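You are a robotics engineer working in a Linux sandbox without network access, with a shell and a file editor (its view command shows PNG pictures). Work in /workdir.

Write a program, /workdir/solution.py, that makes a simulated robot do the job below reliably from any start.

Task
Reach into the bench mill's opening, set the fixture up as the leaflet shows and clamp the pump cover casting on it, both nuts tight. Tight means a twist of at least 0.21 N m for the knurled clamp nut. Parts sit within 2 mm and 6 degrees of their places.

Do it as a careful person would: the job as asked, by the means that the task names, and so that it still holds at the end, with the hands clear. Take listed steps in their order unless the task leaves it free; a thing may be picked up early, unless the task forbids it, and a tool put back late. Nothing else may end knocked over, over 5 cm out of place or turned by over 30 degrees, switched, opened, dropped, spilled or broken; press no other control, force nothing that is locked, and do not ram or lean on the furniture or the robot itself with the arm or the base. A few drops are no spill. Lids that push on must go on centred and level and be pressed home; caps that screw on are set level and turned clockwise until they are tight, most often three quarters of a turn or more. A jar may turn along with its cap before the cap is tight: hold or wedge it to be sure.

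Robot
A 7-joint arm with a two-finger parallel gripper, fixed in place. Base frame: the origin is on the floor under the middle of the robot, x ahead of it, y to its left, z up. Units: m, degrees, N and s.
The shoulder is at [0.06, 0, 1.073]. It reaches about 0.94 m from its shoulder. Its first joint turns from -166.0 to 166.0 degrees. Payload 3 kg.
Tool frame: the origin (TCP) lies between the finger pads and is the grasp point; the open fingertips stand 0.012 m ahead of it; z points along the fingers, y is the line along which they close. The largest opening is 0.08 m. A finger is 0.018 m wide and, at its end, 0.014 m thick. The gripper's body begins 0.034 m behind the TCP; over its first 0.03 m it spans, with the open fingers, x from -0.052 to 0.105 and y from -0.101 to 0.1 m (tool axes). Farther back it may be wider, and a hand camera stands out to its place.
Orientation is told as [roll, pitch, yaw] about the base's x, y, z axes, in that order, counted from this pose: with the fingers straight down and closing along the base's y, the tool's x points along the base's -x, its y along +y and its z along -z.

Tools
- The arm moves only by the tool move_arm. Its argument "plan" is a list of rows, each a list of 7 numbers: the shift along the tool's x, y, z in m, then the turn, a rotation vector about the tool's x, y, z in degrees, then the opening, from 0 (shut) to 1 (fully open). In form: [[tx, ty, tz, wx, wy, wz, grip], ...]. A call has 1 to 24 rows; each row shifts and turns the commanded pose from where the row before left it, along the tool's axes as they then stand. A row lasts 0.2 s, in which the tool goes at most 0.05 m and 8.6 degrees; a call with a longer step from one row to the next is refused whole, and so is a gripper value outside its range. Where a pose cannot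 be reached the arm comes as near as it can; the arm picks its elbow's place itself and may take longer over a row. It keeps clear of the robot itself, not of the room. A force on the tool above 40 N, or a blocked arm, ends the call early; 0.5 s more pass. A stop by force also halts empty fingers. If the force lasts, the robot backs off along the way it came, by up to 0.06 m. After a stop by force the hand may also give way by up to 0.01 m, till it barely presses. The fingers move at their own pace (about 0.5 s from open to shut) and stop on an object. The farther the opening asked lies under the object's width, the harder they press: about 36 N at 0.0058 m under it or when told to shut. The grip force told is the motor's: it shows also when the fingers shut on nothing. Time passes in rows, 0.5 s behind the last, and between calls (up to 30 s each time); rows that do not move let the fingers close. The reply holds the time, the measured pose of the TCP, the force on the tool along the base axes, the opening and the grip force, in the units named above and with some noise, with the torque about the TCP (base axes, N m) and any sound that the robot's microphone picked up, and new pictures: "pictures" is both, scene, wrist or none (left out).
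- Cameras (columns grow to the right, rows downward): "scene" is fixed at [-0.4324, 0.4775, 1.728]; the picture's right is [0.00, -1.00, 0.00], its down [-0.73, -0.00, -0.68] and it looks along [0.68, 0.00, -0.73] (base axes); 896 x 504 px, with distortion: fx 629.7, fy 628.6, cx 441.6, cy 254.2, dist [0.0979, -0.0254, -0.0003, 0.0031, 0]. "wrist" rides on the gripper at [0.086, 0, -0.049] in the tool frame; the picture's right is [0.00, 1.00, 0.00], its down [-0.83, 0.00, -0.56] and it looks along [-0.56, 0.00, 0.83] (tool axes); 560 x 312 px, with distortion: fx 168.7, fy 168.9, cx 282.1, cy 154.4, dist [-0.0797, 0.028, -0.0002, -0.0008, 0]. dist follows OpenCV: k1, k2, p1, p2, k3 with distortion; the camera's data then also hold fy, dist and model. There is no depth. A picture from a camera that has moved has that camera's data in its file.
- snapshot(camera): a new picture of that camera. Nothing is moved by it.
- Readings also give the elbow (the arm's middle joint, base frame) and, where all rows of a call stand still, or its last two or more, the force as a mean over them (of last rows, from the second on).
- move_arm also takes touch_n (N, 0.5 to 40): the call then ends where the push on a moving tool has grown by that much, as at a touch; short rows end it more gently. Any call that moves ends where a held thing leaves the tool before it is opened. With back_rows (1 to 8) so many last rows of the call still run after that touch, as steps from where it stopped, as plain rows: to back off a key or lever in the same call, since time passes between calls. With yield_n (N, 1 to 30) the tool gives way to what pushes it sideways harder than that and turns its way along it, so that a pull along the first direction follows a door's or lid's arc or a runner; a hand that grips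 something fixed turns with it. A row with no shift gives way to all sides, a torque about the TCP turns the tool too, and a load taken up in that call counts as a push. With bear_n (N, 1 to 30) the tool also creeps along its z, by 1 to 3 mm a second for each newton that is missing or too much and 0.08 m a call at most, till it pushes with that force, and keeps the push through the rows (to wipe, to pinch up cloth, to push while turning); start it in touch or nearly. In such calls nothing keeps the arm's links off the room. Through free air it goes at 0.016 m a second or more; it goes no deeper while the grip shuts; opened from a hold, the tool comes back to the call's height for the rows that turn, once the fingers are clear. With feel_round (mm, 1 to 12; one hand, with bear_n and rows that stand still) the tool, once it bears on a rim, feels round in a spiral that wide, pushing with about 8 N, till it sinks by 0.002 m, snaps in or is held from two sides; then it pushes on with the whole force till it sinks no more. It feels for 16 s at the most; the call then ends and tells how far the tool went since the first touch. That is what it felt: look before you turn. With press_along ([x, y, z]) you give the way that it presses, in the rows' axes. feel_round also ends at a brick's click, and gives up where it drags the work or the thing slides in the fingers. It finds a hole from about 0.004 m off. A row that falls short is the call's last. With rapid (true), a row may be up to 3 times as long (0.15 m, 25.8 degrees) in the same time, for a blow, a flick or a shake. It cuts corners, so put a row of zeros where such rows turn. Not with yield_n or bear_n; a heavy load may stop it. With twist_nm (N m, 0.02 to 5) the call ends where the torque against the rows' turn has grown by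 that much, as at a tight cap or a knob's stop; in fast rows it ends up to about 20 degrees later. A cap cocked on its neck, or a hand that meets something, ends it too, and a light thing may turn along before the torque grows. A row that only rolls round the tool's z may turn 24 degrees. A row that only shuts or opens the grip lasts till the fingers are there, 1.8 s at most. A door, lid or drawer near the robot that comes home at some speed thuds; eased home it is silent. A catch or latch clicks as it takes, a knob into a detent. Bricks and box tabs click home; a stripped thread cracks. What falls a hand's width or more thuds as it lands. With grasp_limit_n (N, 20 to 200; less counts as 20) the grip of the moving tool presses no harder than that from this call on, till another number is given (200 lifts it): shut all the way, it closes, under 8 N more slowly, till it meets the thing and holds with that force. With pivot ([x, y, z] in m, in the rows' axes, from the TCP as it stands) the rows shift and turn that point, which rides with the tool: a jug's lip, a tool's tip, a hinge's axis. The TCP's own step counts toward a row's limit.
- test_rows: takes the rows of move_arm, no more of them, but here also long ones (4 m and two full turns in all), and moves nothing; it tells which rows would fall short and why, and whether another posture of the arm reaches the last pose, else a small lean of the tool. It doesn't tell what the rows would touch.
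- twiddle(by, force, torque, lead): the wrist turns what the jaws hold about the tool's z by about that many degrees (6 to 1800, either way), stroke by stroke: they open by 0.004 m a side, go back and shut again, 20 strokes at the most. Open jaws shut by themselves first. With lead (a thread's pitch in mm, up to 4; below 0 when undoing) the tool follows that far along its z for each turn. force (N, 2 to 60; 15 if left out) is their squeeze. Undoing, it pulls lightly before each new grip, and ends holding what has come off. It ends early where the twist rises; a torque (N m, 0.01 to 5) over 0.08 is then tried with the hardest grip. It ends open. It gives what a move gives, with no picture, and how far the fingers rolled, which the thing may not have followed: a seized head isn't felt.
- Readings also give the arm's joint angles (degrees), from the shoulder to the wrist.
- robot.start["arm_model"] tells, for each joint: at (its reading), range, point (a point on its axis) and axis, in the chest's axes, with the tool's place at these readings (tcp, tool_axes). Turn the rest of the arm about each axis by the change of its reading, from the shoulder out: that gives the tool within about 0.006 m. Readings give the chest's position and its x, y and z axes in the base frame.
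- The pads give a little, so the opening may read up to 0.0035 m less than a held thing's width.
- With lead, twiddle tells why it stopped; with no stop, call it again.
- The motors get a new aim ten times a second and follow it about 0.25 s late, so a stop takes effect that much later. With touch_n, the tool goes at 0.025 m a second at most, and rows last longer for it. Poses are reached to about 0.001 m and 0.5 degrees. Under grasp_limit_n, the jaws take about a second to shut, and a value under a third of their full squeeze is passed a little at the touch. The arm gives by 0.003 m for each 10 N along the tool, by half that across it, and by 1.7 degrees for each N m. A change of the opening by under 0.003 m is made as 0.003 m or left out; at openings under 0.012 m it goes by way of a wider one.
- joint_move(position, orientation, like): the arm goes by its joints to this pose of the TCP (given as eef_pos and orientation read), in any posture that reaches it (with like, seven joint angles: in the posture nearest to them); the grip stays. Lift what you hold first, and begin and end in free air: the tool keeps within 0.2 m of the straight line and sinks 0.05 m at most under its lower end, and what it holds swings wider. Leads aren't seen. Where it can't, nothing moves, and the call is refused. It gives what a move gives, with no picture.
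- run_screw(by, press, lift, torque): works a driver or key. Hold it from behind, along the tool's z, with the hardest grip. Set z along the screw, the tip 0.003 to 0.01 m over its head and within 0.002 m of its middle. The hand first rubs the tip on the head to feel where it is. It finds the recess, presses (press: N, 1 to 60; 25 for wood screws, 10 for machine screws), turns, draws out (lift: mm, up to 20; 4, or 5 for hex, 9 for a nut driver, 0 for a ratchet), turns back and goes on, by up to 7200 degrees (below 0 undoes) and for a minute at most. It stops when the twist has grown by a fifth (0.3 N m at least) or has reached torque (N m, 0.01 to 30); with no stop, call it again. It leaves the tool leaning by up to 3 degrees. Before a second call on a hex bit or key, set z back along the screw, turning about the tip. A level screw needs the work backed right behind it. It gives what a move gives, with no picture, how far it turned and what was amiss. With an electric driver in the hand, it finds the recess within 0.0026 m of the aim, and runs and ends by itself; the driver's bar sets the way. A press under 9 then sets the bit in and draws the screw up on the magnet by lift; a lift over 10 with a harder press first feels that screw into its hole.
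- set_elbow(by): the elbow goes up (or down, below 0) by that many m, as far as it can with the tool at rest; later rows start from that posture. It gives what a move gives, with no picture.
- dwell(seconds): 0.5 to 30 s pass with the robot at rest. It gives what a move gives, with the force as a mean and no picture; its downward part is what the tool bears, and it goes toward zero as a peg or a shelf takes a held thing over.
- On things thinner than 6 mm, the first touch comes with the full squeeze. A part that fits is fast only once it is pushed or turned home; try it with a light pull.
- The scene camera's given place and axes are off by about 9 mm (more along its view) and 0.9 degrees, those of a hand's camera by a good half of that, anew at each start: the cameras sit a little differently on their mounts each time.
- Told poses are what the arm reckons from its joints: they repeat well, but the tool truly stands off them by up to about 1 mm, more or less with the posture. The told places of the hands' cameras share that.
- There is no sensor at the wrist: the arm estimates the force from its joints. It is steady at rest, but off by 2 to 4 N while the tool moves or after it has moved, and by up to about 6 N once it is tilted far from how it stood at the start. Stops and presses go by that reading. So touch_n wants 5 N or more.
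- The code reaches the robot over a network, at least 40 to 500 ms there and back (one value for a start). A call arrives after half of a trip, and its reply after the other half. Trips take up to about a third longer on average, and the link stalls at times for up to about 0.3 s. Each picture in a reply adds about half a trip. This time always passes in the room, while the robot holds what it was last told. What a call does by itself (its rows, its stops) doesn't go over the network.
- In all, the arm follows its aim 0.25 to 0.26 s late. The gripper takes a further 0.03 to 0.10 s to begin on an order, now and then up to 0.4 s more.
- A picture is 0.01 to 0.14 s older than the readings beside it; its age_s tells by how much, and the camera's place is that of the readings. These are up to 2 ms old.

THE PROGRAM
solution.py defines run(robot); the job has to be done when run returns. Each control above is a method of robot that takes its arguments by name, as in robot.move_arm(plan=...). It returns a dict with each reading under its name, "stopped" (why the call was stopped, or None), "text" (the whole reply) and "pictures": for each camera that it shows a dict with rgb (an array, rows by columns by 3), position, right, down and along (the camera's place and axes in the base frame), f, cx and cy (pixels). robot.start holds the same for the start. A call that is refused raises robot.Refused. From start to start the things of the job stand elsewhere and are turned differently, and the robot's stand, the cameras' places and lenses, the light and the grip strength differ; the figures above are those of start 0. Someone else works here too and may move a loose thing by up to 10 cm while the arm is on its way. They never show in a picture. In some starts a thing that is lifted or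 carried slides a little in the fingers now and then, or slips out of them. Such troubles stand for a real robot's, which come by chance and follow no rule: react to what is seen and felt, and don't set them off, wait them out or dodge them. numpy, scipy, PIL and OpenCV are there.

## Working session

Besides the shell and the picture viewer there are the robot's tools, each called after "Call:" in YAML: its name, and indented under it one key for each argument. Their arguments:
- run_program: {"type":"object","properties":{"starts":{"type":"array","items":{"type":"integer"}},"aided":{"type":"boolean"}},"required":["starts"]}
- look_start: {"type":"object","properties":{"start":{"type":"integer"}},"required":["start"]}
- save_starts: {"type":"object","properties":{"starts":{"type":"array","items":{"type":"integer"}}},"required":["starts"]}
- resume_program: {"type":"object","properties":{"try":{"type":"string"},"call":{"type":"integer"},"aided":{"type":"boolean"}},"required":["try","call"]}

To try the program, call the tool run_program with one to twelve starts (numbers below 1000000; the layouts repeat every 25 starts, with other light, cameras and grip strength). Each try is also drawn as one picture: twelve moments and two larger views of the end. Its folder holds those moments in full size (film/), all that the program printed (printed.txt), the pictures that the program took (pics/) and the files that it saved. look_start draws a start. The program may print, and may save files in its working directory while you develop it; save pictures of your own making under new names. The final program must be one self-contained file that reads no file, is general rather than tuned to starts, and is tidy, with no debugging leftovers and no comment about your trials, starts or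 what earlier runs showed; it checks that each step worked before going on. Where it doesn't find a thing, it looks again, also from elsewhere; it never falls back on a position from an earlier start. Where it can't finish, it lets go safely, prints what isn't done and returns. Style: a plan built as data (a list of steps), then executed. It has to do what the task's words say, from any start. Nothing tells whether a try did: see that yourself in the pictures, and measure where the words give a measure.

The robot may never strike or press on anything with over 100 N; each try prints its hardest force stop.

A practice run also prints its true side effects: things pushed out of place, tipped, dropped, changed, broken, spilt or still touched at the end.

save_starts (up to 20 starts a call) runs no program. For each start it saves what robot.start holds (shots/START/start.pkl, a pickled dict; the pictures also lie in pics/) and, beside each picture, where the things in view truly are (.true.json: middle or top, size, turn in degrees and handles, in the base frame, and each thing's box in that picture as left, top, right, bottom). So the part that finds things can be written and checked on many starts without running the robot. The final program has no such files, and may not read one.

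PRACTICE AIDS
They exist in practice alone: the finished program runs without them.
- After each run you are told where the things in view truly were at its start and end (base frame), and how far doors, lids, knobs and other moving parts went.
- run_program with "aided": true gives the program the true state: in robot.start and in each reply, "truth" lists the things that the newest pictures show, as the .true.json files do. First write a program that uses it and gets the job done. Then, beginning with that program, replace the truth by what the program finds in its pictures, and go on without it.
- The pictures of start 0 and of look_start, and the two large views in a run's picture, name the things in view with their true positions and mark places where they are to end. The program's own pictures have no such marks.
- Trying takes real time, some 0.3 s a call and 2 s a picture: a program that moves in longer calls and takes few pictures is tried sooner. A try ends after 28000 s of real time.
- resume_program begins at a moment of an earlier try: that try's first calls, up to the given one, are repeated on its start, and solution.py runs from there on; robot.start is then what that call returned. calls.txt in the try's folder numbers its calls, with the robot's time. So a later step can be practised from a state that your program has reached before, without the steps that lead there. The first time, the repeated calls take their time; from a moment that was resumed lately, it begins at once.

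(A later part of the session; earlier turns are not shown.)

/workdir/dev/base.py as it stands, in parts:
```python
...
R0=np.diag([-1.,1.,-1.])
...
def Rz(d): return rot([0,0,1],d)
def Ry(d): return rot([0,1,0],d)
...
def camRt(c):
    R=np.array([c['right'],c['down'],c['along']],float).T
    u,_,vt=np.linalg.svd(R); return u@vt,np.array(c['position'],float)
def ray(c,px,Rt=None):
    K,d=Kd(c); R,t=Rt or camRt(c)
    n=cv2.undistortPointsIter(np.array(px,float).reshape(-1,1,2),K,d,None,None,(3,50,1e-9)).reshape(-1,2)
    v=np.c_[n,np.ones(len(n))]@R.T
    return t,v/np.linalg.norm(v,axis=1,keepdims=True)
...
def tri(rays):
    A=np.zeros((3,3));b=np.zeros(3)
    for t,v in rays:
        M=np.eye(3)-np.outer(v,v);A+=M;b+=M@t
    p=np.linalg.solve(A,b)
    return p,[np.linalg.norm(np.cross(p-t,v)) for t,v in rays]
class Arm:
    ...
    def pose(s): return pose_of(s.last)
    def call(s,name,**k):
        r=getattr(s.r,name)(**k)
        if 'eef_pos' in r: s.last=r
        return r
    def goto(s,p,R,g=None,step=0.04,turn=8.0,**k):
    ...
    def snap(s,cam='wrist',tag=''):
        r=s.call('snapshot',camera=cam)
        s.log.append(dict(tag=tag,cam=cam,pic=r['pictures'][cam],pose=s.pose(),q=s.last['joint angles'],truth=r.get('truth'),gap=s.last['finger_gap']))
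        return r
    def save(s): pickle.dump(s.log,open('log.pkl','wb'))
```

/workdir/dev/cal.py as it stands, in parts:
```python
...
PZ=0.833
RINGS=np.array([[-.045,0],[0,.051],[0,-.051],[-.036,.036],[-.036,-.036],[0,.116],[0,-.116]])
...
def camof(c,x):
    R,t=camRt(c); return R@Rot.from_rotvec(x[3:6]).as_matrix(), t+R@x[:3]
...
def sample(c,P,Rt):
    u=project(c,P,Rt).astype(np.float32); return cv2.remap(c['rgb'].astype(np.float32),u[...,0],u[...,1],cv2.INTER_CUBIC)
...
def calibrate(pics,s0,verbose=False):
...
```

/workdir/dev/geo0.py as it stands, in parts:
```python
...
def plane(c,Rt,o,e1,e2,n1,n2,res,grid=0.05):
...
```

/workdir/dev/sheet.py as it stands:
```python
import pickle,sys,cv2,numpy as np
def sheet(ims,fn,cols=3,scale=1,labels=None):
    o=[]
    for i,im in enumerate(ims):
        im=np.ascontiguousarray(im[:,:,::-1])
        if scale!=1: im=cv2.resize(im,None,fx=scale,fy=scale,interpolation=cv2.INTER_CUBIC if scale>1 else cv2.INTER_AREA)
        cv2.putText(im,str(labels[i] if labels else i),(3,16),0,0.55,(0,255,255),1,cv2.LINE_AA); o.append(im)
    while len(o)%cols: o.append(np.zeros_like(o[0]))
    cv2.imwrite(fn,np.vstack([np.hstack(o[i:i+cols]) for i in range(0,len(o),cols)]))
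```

```bash
cd /workdir/dev; python -c "
from sheet import *
L=pickle.load(open('../runs/005_start4/log.pkl','rb'))
print([l['tag'] for l in L])
g=lambda im:(255*(im/255.)**0.7).astype(np.uint8)
sheet([g(l['pic']['rgb']) for l in L[4:11]]+[g(L[15]['pic']['rgb'])],'../v/a.png',labels=[4,5,6,7,8,9,10,15])
sheet([l['pic']['rgb'][::-1,::-1][40:280,100:460] for l in L[11:15]],'../v/b.png',cols=2,scale=2.4)
sheet([l['pic']['rgb'] for l in L[16:]],'../v/c.png',cols=2)
"
```

```text
['plate', 'plate', 'plate', 'plate', 'wall', 'wall', 'hood', 'hood', 'hood', 'wall', 'wall', 'leaflet', 'leaflet', 'leaflet', 'leaflet', 'leaflet', 'hand', 'hand', 'hand', 'hand']
```

View /workdir/v/a.png

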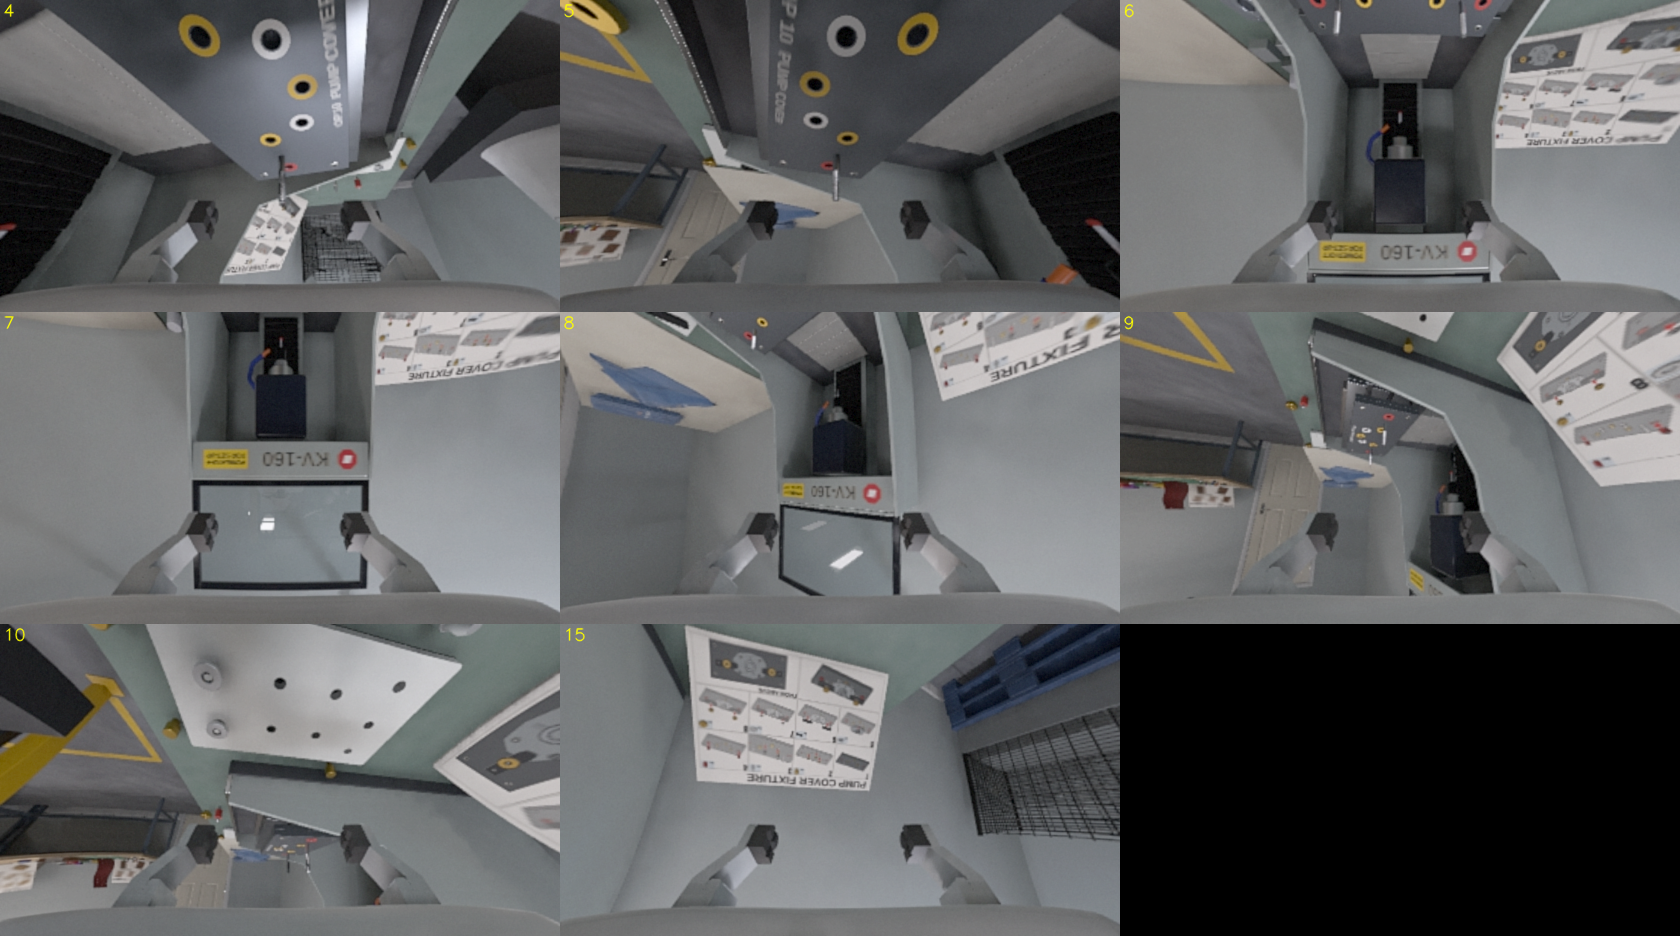

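View /workdir/v/b.png

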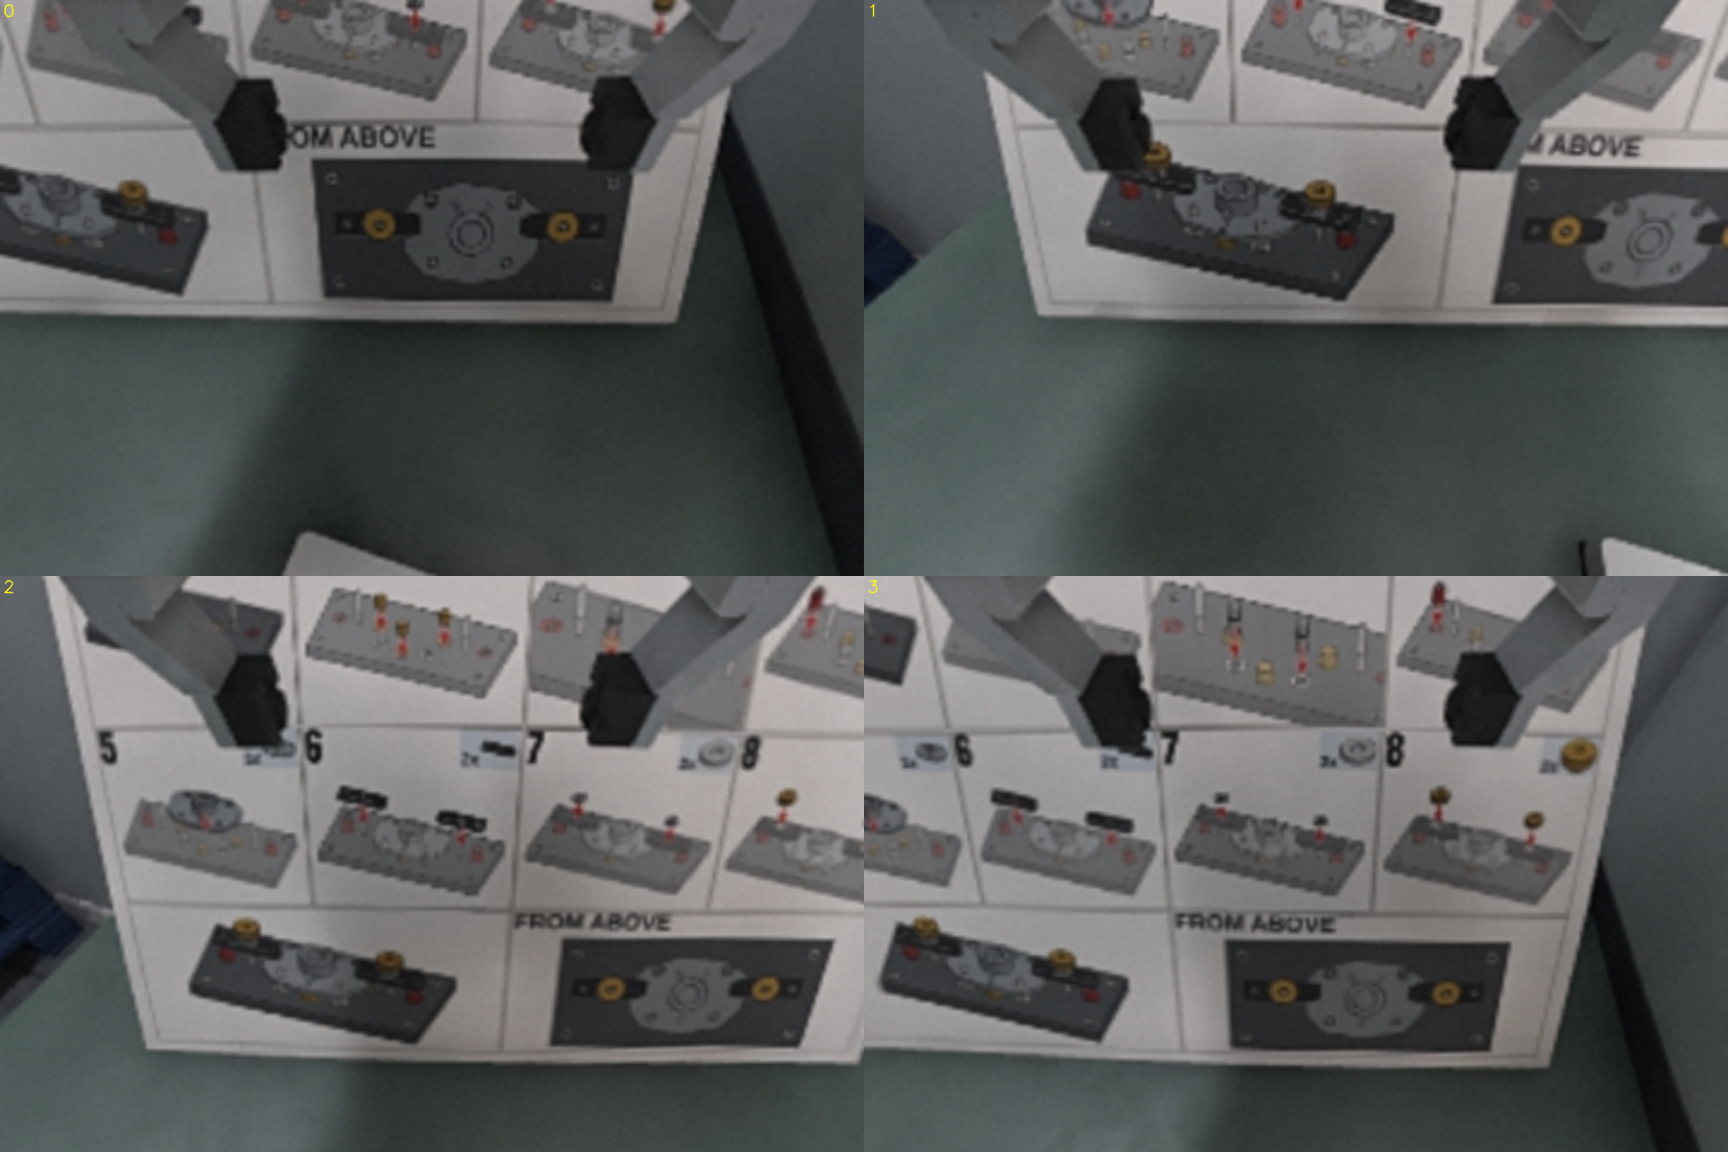

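View /workdir/v/c.png

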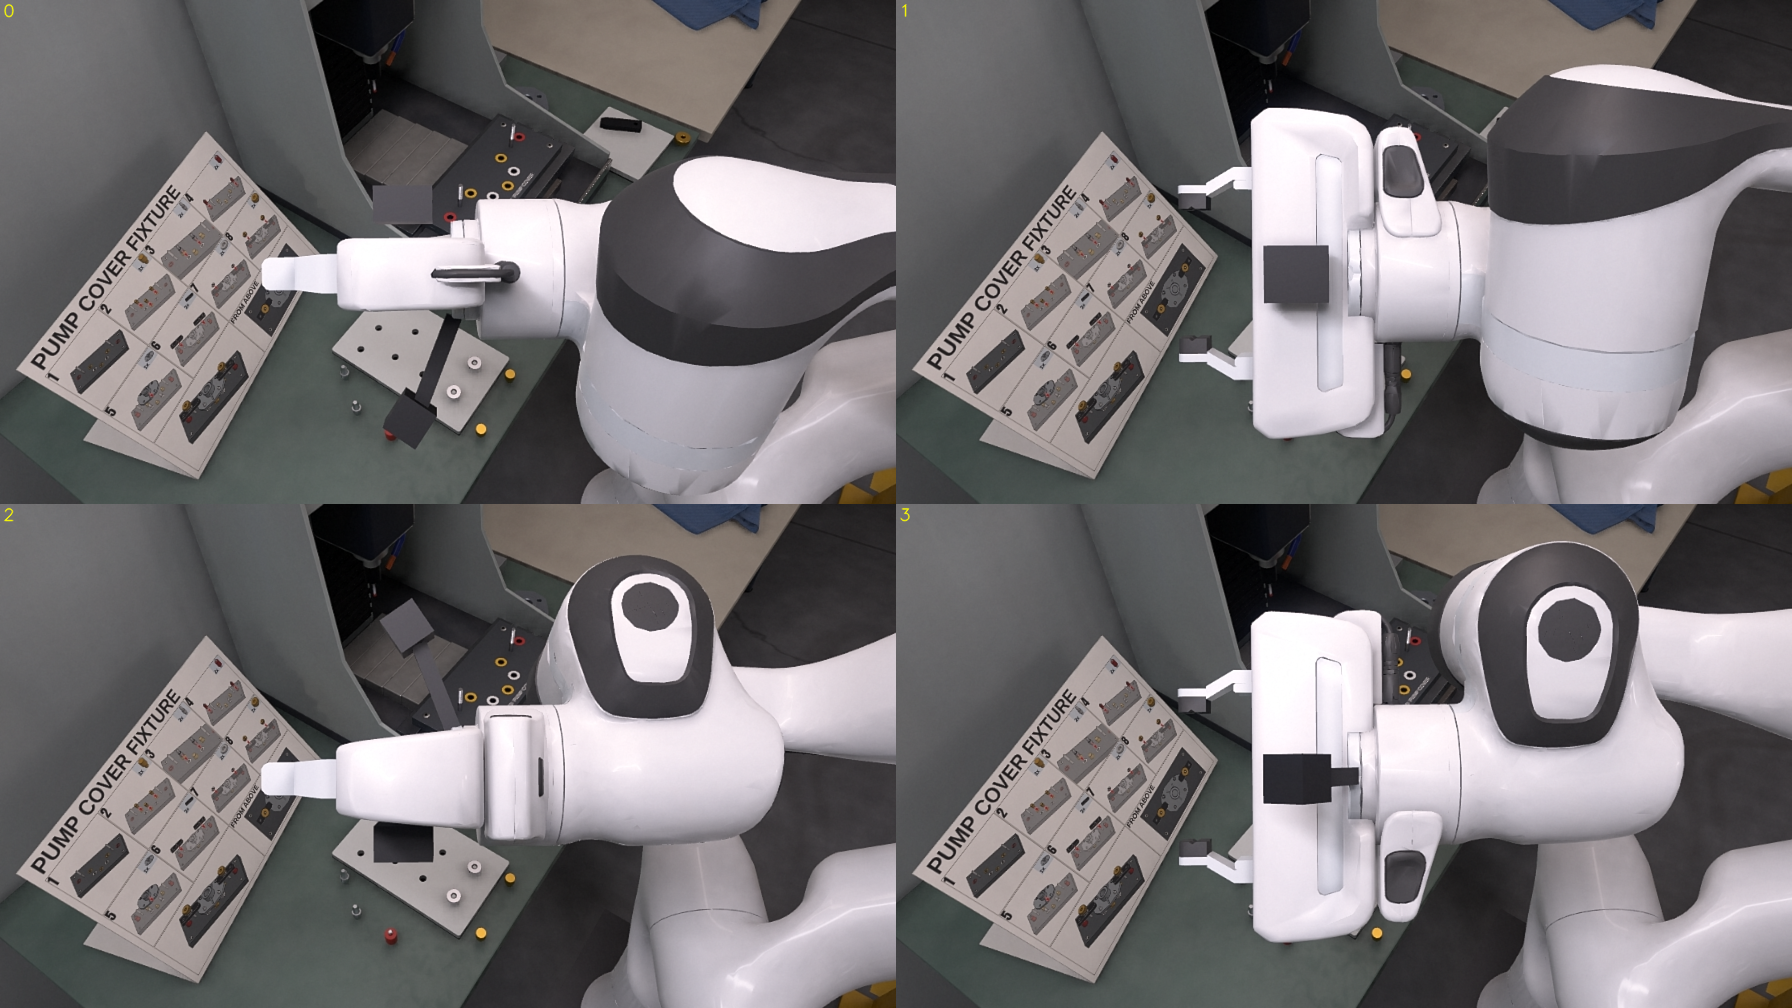

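```bash
cd /workdir/dev; cat > geo1.py <<'E'
from cal import *
from geo0 import plane
import geo0
L=pickle.load(open('../runs/005_start4/log.pkl','rb'))
x=calibrate([l['pic'] for l in L[:6]],[0.525,-0.36,0.833,0],True)
pickle.dump(x,open('he4.pkl','wb'))
O=np.r_[x[6:8],0]
def C(k):
    R,t=camof(L[k]['pic'],x); return L[k]['pic'],(R,t-O)
def T(*obs):
    rs=[]
    for k,u in obs:
        c,Rt=C(k) if k>=0 else (geo0.L[-k]['pic'],geo0.camof(geo0.L[-k])); t,v=ray(c,[u],Rt); rs.append((t,v[0]))
    p,e=tri(rs); return p.round(4),np.round(e,4)
if __name__=='__main__':
    ex,ey,ez=np.eye(3)
    print('hood bl',T((6,(368,234)),(7,(369,130)),(8,(332,166))))
    print('hood br',T((6,(190,233)),(7,(193,130)),(8,(221,165))))
    print('door top',T((7,(195,275)),(8,(219,265))))
    print('head',T((6,(304,160)),(7,(305,64)),(8,(289,113))), T((6,(304,229)),(7,(305,125)),(8,(281,160))))
    a=plane(*C(9),[-0.2,0.203,1.35],ex,-ez,560,650,0.001)
    b=plane(*C(10),[-0.2,0.203,1.0],ex,-ez,700,320,0.0005*2/2*1.0+0.0004)
    c=plane(*C(5),[-0.2,-0.18,1.0],ex,-ez,700,330,0.0009)
    cv2.imwrite('../v/a.png',np.hstack([a,np.vstack([b,c])]))
E
python geo1.py
```

```text
35 0.096 [ 0.0008  0.0031 -0.0077] [-0.4   0.69 -0.09] [ 0.5242 -0.3603  0.8348] -0.08
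35 0.099 [ 0.0008  0.0031 -0.0078] [-0.4   0.7  -0.08] [ 0.5243 -0.3603  0.8348] -0.09
35 0.098 [ 0.0008  0.0031 -0.0078] [-0.4   0.7  -0.08] [ 0.5243 -0.3603  0.8348] -0.09
hood bl (array([0.1692, 0.1955, 1.2082]), array([0.001 , 0.0027, 0.0028]))
hood br (array([ 0.1778, -0.1971,  1.2056]), array([0.0031, 0.0017, 0.0036]))
door top (array([ 0.1837, -0.2021,  1.5453]), array([0.0005, 0.0005]))
head (array([0.2124, 0.0596, 1.0458]), array([0.0027, 0.0093, 0.0118])) (array([0.1806, 0.0552, 1.195 ]), array([0.003 , 0.0014, 0.0025]))
```

View /workdir/v/a.png

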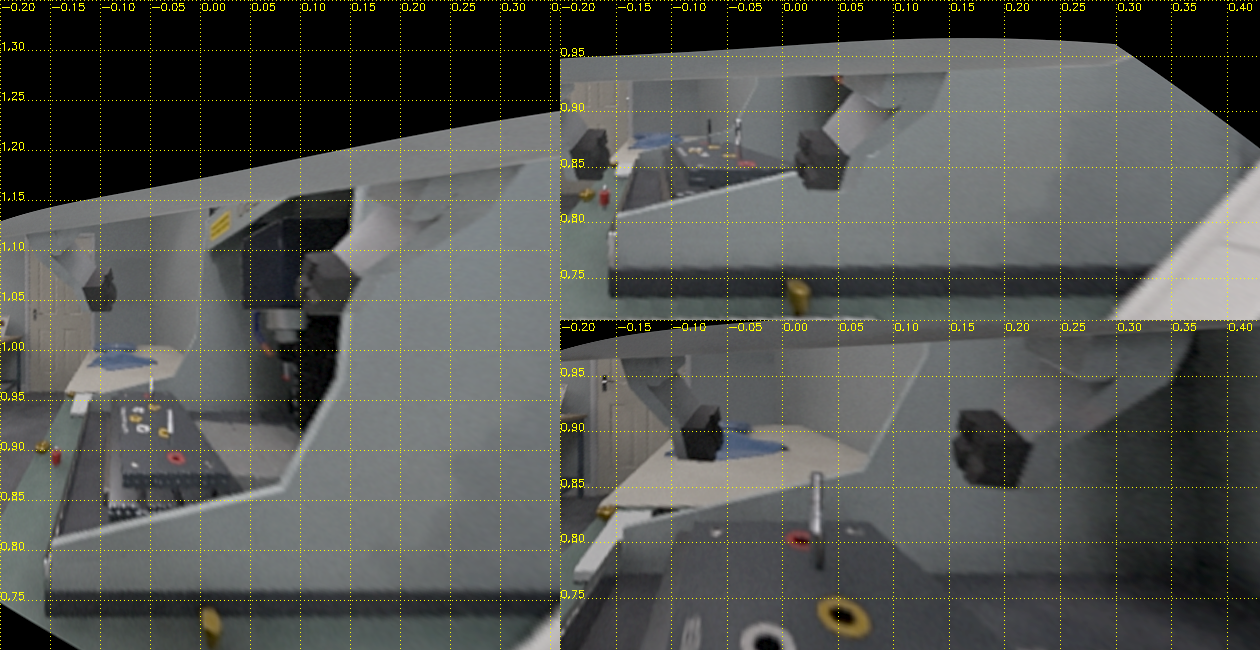

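```bash
cd /workdir/dev; cat > coarse.py <<'E'
from cal import *
def find_plate(c,Rt=None,res=0.002):
    Rt=Rt or camRt(c)
    gx=np.arange(-0.3,1.1,res);gy=np.arange(-1,1,res);X,Y=np.meshgrid(gx,gy,indexing='ij')
    im=np.log(sample(c,np.stack([X,Y,0*X+PZ],-1),Rt).clip(0)+25)
    g=np.arange(-8,9)*res;r=np.hypot(*np.meshgrid(g,g))
    ringm=((r>0.0055)&(r<0.0105)).astype(np.float32);ringm/=ringm.sum()
    out=((r>0.0125)&(r<0.0165)).astype(np.float32);out/=out.sum()
    d=cv2.filter2D(im,-1,ringm-out);R,G,B=d[...,0],d[...,1],d[...,2]
    maps=[np.minimum(R,(R+G)/2-B*1.0)]*3+[d.min(2)]*2+[np.minimum(R,R-G)]*2
    maps=[cv2.dilate(np.clip(m,-0.1,0.35),np.ones((3,3))) for m in maps[:6:1]+maps[6:]]
    best=(-1,)
    ii,jj=np.nonzero(np.maximum(maps[0],maps[3])>0.15)
    for yaw in np.arange(-110,111,1.5):
        o=np.round((RINGS@Rz(yaw)[:2,:2].T)/res).astype(int)
        for k in (0,3):
            I=(ii[:,None]+o[:,0]-o[k,0]).clip(0,len(gx)-1);J=(jj[:,None]+o[:,1]-o[k,1]).clip(0,len(gy)-1)
            s=sum(maps[m][I[:,m],J[:,m]] for m in range(7))/0.35
            b=s.argmax()
            if s[b]>best[0]: best=(s[b],gx[0]+(ii[b]-o[k,0])*res,gy[0]+(jj[b]-o[k,1])*res,yaw)
    return best
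def truth(s):
    T={}
    for ss in (s,s+25):
      if os.path.exists(f'../shots/{ss}'):
        for c in ['scene','wrist']:
            for t in json.load(open(f'../shots/{ss}/pics/000_{c}.true.json'))['things']: T[(t['name'],tuple(np.round(t['centre'],2)))]=t
    return list(T.values())
if __name__=='__main__':
  for s in range(40):
    d=pickle.load(open(f'../shots/{s}/start.pkl','rb'))
    w=[t for t in truth(s%25) if 'washer' in t['name']]; yaw=round(w[0]['yaw']/45)*45
    o=np.mean([t['centre'] for t in w],0)-Rz(yaw)@[-0.162,0.32,0]
    t0=time.time();b=find_plate(d['pictures']['scene']);bw=find_plate(d['pictures']['wrist'])
    f=lambda b:'%.1f (%4.0f %4.0f %4.1f)'%(b[0],*(Rz(-yaw)@[b[1]-o[0],b[2]-o[1],0])[:2]*1000,b[3]-yaw)
    print(s,(Rz(-yaw)@o)[:2].round(3),yaw,f(b),f(bw))
E
python coarse.py
```

```text
0 [ 0.625 -0.06 ] 45 7.0 (  17  -25 -0.5) 7.0 (   6    1 -2.0)
1 [ 0.551 -0.115] 45 6.5 (  53  -36 -0.5) 6.4 (  19   -2  1.0)
2 [0.575 0.04 ] 45 7.0 ( -12   -6 -2.0) 6.5 (   8    3 -2.0)
3 [ 0.565 -0.193] 45 7.0 (  42  -23 -2.0) 6.9 (   1  -24 -2.0)
4 [ 0.525 -0.36 ] 0 6.9 (   3   22 -0.5) 6.8 (  -7   -6 -0.5)
5 [0.675 0.04 ] 0 7.0 (  11    2 -2.0) 6.8 (  -3  -10 -0.5)
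6 [ 0.634 -0.129] 45 7.0 ( -13   40 -2.0) 6.9 ( -16   20 -0.5)
7 [ 0.725 -0.01 ] 0 7.0 (  15  -30 -2.0) 6.9 ( -13   -8 -0.5)
8 [0.625 0.04 ] 45 7.0 ( -20   -0 -3.5) 6.5 (   6   -0 -0.5)
9 [0.675 0.04 ] 45 7.0 (  34   -7 -2.0) 7.0 (  -7    0 -2.0)
10 [ 0.725 -0.11 ] 45 7.0 (  12  -41 -2.0) 5.3 (  -4   -0 -0.5)
11 [ 0.676 -0.103] 45 7.0 (  15   19 -0.5) 6.5 (   4   -4  1.0)
12 [ 0.625 -0.06 ] 45 7.0 (  29   18 -2.0) 6.8 (  -5    6 -0.5)
13 [ 0.675 -0.11 ] 0 7.0 (  29  -14 -2.0) 6.0 (  -1   -2  1.0)
14 [0.686 0.059] -45 6.4 ( -27   14 -0.5) 7.0 (  -8  -30 -2.0)
15 [ 0.625 -0.01 ] 45 7.0 (  -9   -7 -0.5) 7.0 (  -7   -2 -2.0)
16 [ 0.575 -0.01 ] 45 6.4 (  28  -32  1.0) 7.0 (   3    6 -0.5)
17 [0.675 0.04 ] 45 7.0 (  17    6 -3.5) 6.1 (  -2    8  1.0)
18 [ 0.625 -0.01 ] 45 7.0 (   7  -36 -0.5) 6.9 (   3    7 -0.5)
19 [0.67  0.034] 45 7.0 ( -16   23 -2.0) 7.0 (   3    6 -2.0)
20 [ 0.575 -0.06 ] 45 7.0 ( -18    3 -3.5) 5.5 (  12   -7  2.5)
21 [ 0.675 -0.21 ] 45 5.7 (  29    1  1.0) 6.0 (  -0   -6 -0.5)
22 [ 0.675 -0.01 ] 0 6.8 (   9    8 -2.0) 6.1 ( -15    6 -2.0)
23 [ 0.653 -0.006] 45 6.9 (  41    5 -0.5) 5.3 (  10   -4 -2.0)
24 [0.625 0.04 ] 0 7.0 (  -3    6 -2.0) 6.5 (   3    6 -0.5)
25 [ 0.625 -0.06 ] 45 7.0 ( -29   -4 -3.5) 6.0 (   7    2  1.0)
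26 [ 0.551 -0.115] 45 7.0 (  21    6 -2.0) 6.3 (  30    4 -2.0)
27 [0.575 0.04 ] 45 7.0 ( -14   -2 -2.0) 7.0 (   1   -7 -2.0)
28 [ 0.565 -0.193] 45 6.9 (  35   -5 -2.0) 7.0 (   5  -14 -0.5)
29 [ 0.525 -0.36 ] 0 6.9 ( -23   -2 -2.0) 6.9 (  -1   -4 -2.0)
30 [0.675 0.04 ] 0 7.0 (  19   -2 -0.5) 6.4 (   3   -8  1.0)
31 [ 0.634 -0.129] 45 7.0 ( -33    0 -2.0) 7.0 (   2   27 -2.0)
32 [ 0.725 -0.01 ] 0 7.0 (  -1    6 -2.0) 7.0 (  -3   -8 -0.5)
33 [0.625 0.04 ] 45 7.0 (  14   19 -2.0) 6.7 (   4   -5 -0.5)
34 [0.675 0.04 ] 45 7.0 (  -3   -7 -3.5) 5.8 (  -6   13 -0.5)
35 [ 0.725 -0.11 ] 45 7.0 (  16   -0 -2.0) 7.0 (  -6    5 -2.0)
36 [ 0.676 -0.103] 45 7.0 (   1   13 -2.0) 7.0 (  -9   -5 -2.0)
37 [ 0.625 -0.06 ] 45 7.0 (   2   13 -2.0) 6.7 (  -7    5 -0.5)
38 [ 0.675 -0.11 ] 0 7.0 (  15  -18 -2.0) 6.9 (  -9   -4 -0.5)
39 [0.686 0.059] -45 5.6 ( -24  -17 -2.0) 7.0 ( -10  -25 -2.0)
```

```bash
cd /workdir/dev; cat > lay.py <<'E'
from coarse import *
ST={}
def station(s):
    s%=25
    if s not in ST:
        d=pickle.load(open(f'../shots/{s}/start.pkl','rb'))
        b=find_plate(d['pictures']['wrist']); yaw=round(b[3]/45)*45
        o=Rz(-yaw)@[b[1],b[2],0]; o=np.r_[np.round((o[:2]-[0.725,-0.01])/0.05)*0.05+[0.725,-0.01],0]
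        ST[s]=(Rz(yaw)@o,yaw)
    return ST[s]
if __name__=='__main__':
    ims=[];sc=380
    P=lambda p:(int((0.62-p[1])*sc),int((0.3-p[0])*sc))
    col={'brass':(0,170,220),'heel':(0,0,230),'locat':(255,80,0),'knurl':(0,130,160),'strap':(0,0,0),'pump':(120,120,120),'thick':(160,160,160),'parts':(200,200,200)}
    for s in range(25):
        o,yaw=station(s); im=np.full((int(0.62*sc),int(1.12*sc),3),255,np.uint8)
        cv2.rectangle(im,P((0.4,0.205)),P((-0.155,-0.205)),(90,90,90),1); cv2.line(im,P((-0.257,1)),P((-0.257,-1)),(0,160,0));cv2.line(im,P((1,-0.425)),P((-0.257,-0.425)),(0,160,0))
        T=truth(s)
        w=[t for t in T if 'washer' in t['name']]; c=np.mean([t['centre'] for t in w],0)+Rz(w[0]['yaw'])@[0.0856,0,0]
        T=[t for t in T if t['size'][1]!=0.25]+[dict(name='parts',centre=c,size=[0.25,0.15],yaw=w[0]['yaw'],tilt=0)]
        if not any(t['size'][:2]==[0.15,0.15] for t in T): T.append(dict(name='parts',centre=o+Rz(yaw)@[-0.132,-0.316,0],size=[0.15,0.15],yaw=yaw,tilt=0))
        for t in T:
            p=Rz(-yaw)@(t['centre']-o); k=[v for n,v in col.items() if t['name'].startswith(n)]
            if not k: continue
            if t['size'][0]>0.05:
                q=[P(p+Rz(t['yaw']-yaw)@[a*t['size'][0]/2,b*t['size'][1]/2,0]) for a,b in[(1,1),(1,-1),(-1,-1),(-1,1)]]
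                cv2.polylines(im,[np.array(q)],True,k[0],1,cv2.LINE_AA)
            else: cv2.circle(im,P(p),int(t['size'][0]/2*sc+.5),k[0],-1,cv2.LINE_AA)
            if t['tilt']: cv2.putText(im,str(t['tilt']),tuple(np.add(P(p),(6,-3))),0,0.4,(200,0,200),1)
        r=Rz(-yaw)@([0.06,0,0]-o)
        cv2.putText(im,f'{s} sh({r[0]:.2f},{r[1]:.2f})',(140,14),0,0.45,(0,0,0),1); ims.append(im)
    ims+= [ims[0]*0]*3
    cv2.imwrite('../v/a.png',np.vstack([np.hstack(ims[i*4:i*4+4]) for i in range(7)]))
    pickle.dump(ST,open('stations.pkl','wb'))
E
python lay.py
```

```text
(no output)
```

View /workdir/v/a.png

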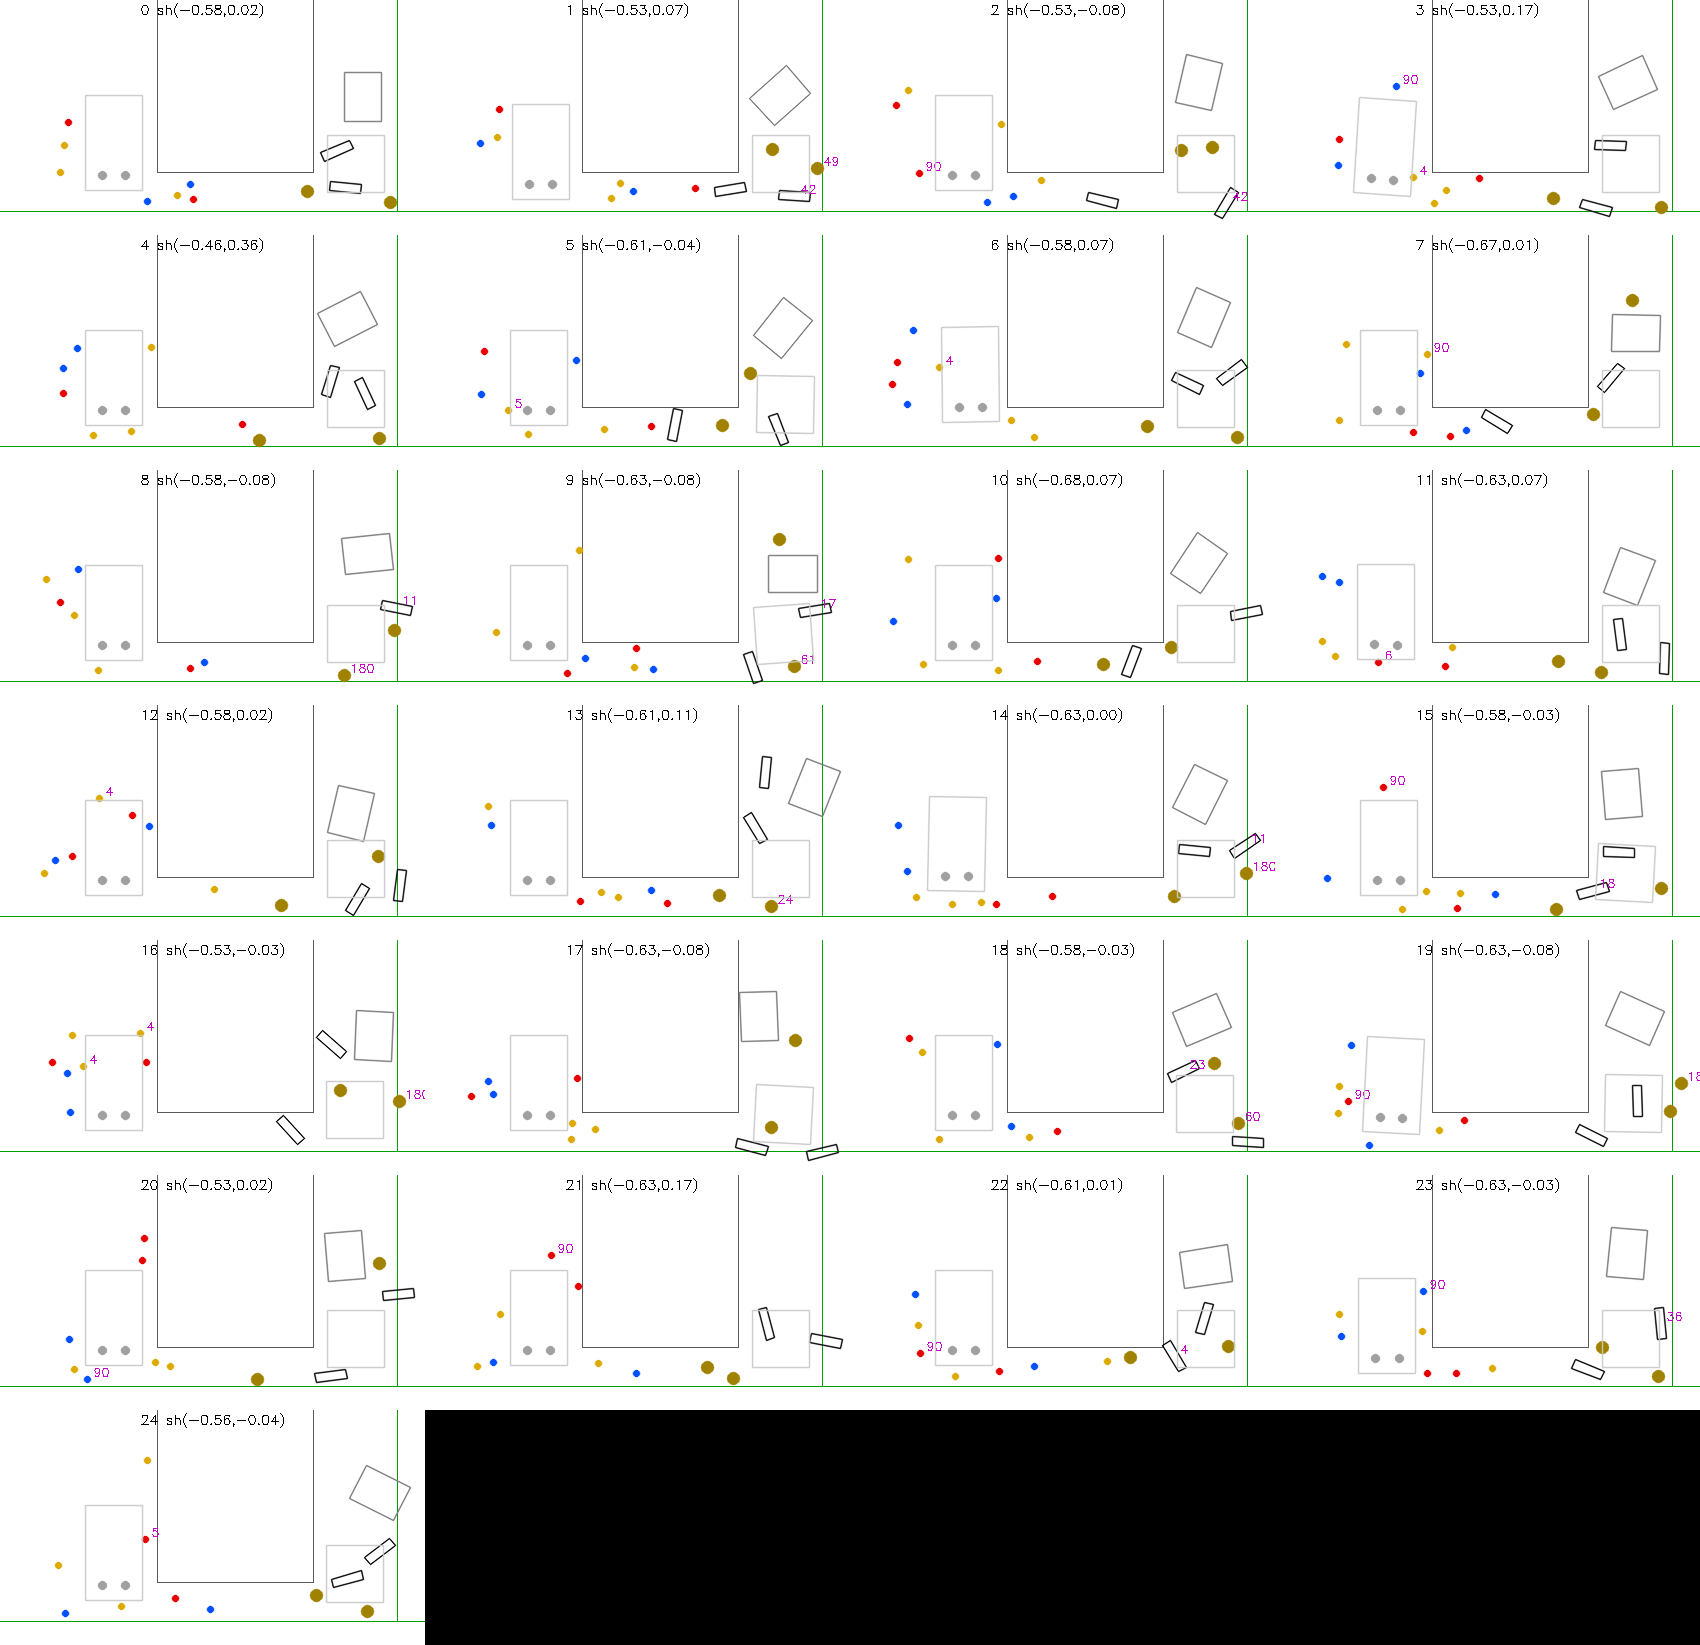

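```bash
cd /workdir
cat > solution.py <<'E'
import sys,os
sys.path.insert(0,'/workdir/dev')
from cal import *
def run(robot):
    a=Arm(robot)
    O=np.array([0.5243,-0.3603,0])
    def go(p,yaw=0,tilt=0,g=None,**k): return a.goto(p,Rz(yaw)@Ry(tilt)@R0,g,**k)
    def touch(p,z,yaw=0,tag=''):
        go([*p,z+0.08],yaw,g=0); go([*p,z+0.018],yaw)
        r=go([*p,z+0.006],yaw,step=0.001,touch_n=6,back_rows=0) if False else go([*p,z+0.006],yaw,step=0.001,touch_n=6)
        r2=a.call('dwell',seconds=0.5)
        print(tag,r['eef_pos'],r['force'],r2['eef_pos'],r2['force'],'surface',r2['eef_pos'][2]-0.012)
        go([*p,z+0.08],yaw)
    go(O+[-0.03,0,1.0],g=0); a.snap(tag='shut')
    touch((O+[0.0,0,0])[:2],0.833,tag='plate')
    touch((O+[-0.088,0,0])[:2],0.815,tag='milltable') if False else None
    go(O+[-0.1,0.3,1.0])
    touch((O+[-0.07,0.32,0])[:2],0.745,tag='board')
    touch((O+[-0.2,0.52,0])[:2],0.73,tag='bench')
    c=robot.start['pictures']['scene']; Rc,tc=camRt(c)
    def show(tag,views):
        p0,Rs=a.pose(); q0=a.last['joint angles']
        for z,xa in views:
            R=np.c_[xa,np.cross(z,xa),z]; e=Rot.from_matrix(R@R0).as_euler('xyz',degrees=True)
            try:
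                a.call('joint_move',position=list(map(float,tc+Rc[:,2]*0.3)),orientation=list(map(float,e)))
                a.goto(tc+Rc[:,2]*0.15+z*0.0,R); a.call('dwell',seconds=0.5)
                a.snap('scene',tag); a.goto(tc+Rc[:,2]*0.3,R)
            except robot.Refused as ex: print('refused',ex)
        a.call('joint_move',position=list(map(float,p0)),orientation=list(map(float,Rot.from_matrix(Rs@R0).as_euler('xyz',degrees=True))),like=q0)
    side=(-Rc[:,0],Rc[:,2]); under=(-Rc[:,2],Rc[:,0]); side2=(-Rc[:,0],Rc[:,1])
    for tag,p,yaw,views in [('pad',[0.298,0.015,0.752],0,[side]),('pin',[0.474,0.092,0.768],0,[side]),('post',[0.407,0.094,0.762],-30,[side]),('washer',[0.363,-0.01,0.763],-90,[side,under]),
        ('nut',[0.284,-0.423,0.749],-90,[side,under]),('clamp',[0.44,-0.609,0.759],-17,[side2,under]),('casting',[0.603,-0.654,0.761],-90,[side,side2,under])]:
        p=np.array(p); up=np.array([0,0,1.])
        go(np.r_[a.pose()[0][:2],1.05],yaw); go(np.r_[p[:2],1.05],yaw,g=0.6); go(p+up*0.03,yaw); a.snap(tag=tag+'0'); go(p,yaw); go(p,yaw)
        r=a.call('move_arm',plan=[[0,0,0,0,0,0,0]],grasp_limit_n=40); a.g=0
        print(tag,'gap',r['finger_gap'],r['gripper_force'],np.round(np.array(r['eef_pos'])-p,4))
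        a.snap(tag=tag+'1'); go(p+up*0.06,yaw); a.snap(tag=tag+'2'); go(np.r_[p[:2],1.1],yaw)
        show(tag,views)
        go(p+up*0.02,yaw); go(p+up*0.0005,yaw,touch_n=8); a.g=0.6; a.call('move_arm',plan=[[0,0,0,0,0,0,0.6]]); go(p+up*0.1,yaw)
    a.save()
E
```

```text
(no output)
```

Call:
run_program:
  starts: [4]
  aided: true

```text
start 4: the program ran to its end; ended at 286 s after 171 calls; force stops 11, the hardest at 62 N; side effects: none; picture: runs/006_start4/film.png
truly, at the start (base frame, m): brass rest pad middle [0.529, -0.138, 0.742], turned -38.0 degrees; brass rest pad middle [0.298, 0.015, 0.742], turned 84.0 degrees; brass rest pad middle [0.307, -0.087, 0.742], turned -170.0 degrees; locating pin middle [0.474, 0.092, 0.75], turned -26.0 degrees; heel post middle [0.326, -0.377, 0.75], turned 10.0 degrees; strap clamp middle [0.408, -0.7, 0.751], turned -155.0 degrees; thick washer middle [0.363, -0.01, 0.755], turned 0.0 degrees; locating pin middle [0.526, 0.057, 0.75], turned 174.0 degrees; heel post middle [0.407, 0.094, 0.75], turned -19.0 degrees; strap clamp middle [0.44, -0.609, 0.751], turned -17.0 degrees; thick washer middle [0.363, -0.07, 0.755], turned 0.0 degrees; pump cover casting middle [0.603, -0.654, 0.745], turned -63.0 degrees; knurled clamp nut middle [0.29, -0.738, 0.739], turned -1.0 degrees; knurled clamp nut middle [0.284, -0.423, 0.739], turned -2.0 degrees
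truly, at the end (base frame, m): brass rest pad middle [0.529, -0.138, 0.742], turned -38.0 degrees; brass rest pad middle [0.298, 0.015, 0.742], turned 84.0 degrees; brass rest pad middle [0.307, -0.087, 0.742], turned -170.0 degrees; locating pin middle [0.472, 0.092, 0.75], turned -31.0 degrees; heel post middle [0.326, -0.377, 0.75], turned 10.0 degrees; strap clamp middle [0.408, -0.7, 0.751], turned -155.0 degrees; thick washer middle [0.363, -0.011, 0.755], turned -14.0 degrees; locating pin middle [0.526, 0.057, 0.75], turned 174.0 degrees; heel post middle [0.406, 0.094, 0.75], turned -19.0 degrees; thick washer middle [0.363, -0.07, 0.755], turned 0.0 degrees; pump cover casting middle [0.603, -0.654, 0.745], turned -63.0 degrees; knurled clamp nut middle [0.285, -0.421, 0.739], turned -3.0 degrees; parts board middle [0.384, -0.665, 0.737], turned -93.0 degrees
tool got
bench [0.3247, 0.16, 0.742] [0.7, -1.4, 0.5] [0.3247, 0.16, 0.742] [0.7, -1.7, 0.7] surface 0.73
pad gap 0.0 31.1 [-2.000e-04  4.000e-04  2.112e-01]
pin gap 0.0088 40.3 [ 0.0008 -0.0001  0.0003]
post gap 0.0169 40.2 [0.     0.0001 0.    ]
refused it found no way there; nothing moved
STOP stopped in row 1: the force on the tool changed by as much as was asked; the commanded pose now lies on the row's line, as far along as the tool got
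washer gap 0.0221 39.5 [-0.0003  0.0006  0.0004]
refused it found no way there; nothing moved
STOP stopped in row 1: the force on the tool passed its limit at 43 N (the readings are from after the stop); the commanded pose is now the measured one
nut gap 0.0291 40.2 [ 0.0018 -0.0014  0.0042]
refused it found no way there; nothing moved
STOP stopped in row 1: the force on the tool changed by as much as was asked; the commanded pose now lies on the row's line, as far along as the tool got
STOP stopped in row 7: the force on the tool passed its limit at 40 N (the readings are from after the stop); the commanded pose is now the measured one
STOP stopped in row 2: the force on the tool passed its limit at 50 N (the readings are from after the stop); the commanded pose is now the measured one
STOP stopped in row 1: the force on the tool passed its limit at 52 N (the readings are from after the stop); the commanded pose is now the measured one
clamp gap 0.0 30.8 [ 0.0025 -0.0062  0.0323]
refused it found no way there; nothing moved
STOP stopped in row 9: the force on the tool passed its limit at 40 N (the readings are from after the stop); the commanded pose is now the measured one
STOP stopped in row 1: the force on the tool changed by as much as was asked; the commanded pose now lies on the row's line, as far along as the tool got
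casting gap 0.0 28.0 [-0.0478  0.0188  0.167 ]
STOP stopped in row 1: the force on the tool passed its limit at 40 N (the readings are from after the stop); the commanded pose is now the measured one
refused it found no way there; nothing moved
STOP stopped in row 2: the force on the tool passed its limit at 52 N (the readings are from after the stop); the commanded pose is now the measured one
STOP stopped in row 1: the force on the tool changed by as much as was asked; the commanded pose now lies on the row's line, as far along as the tool got
STOP stopped in row 2: the force on the tool passed its limit at 62 N (the readings are from after the stop); the commanded pose is now the measured one
```

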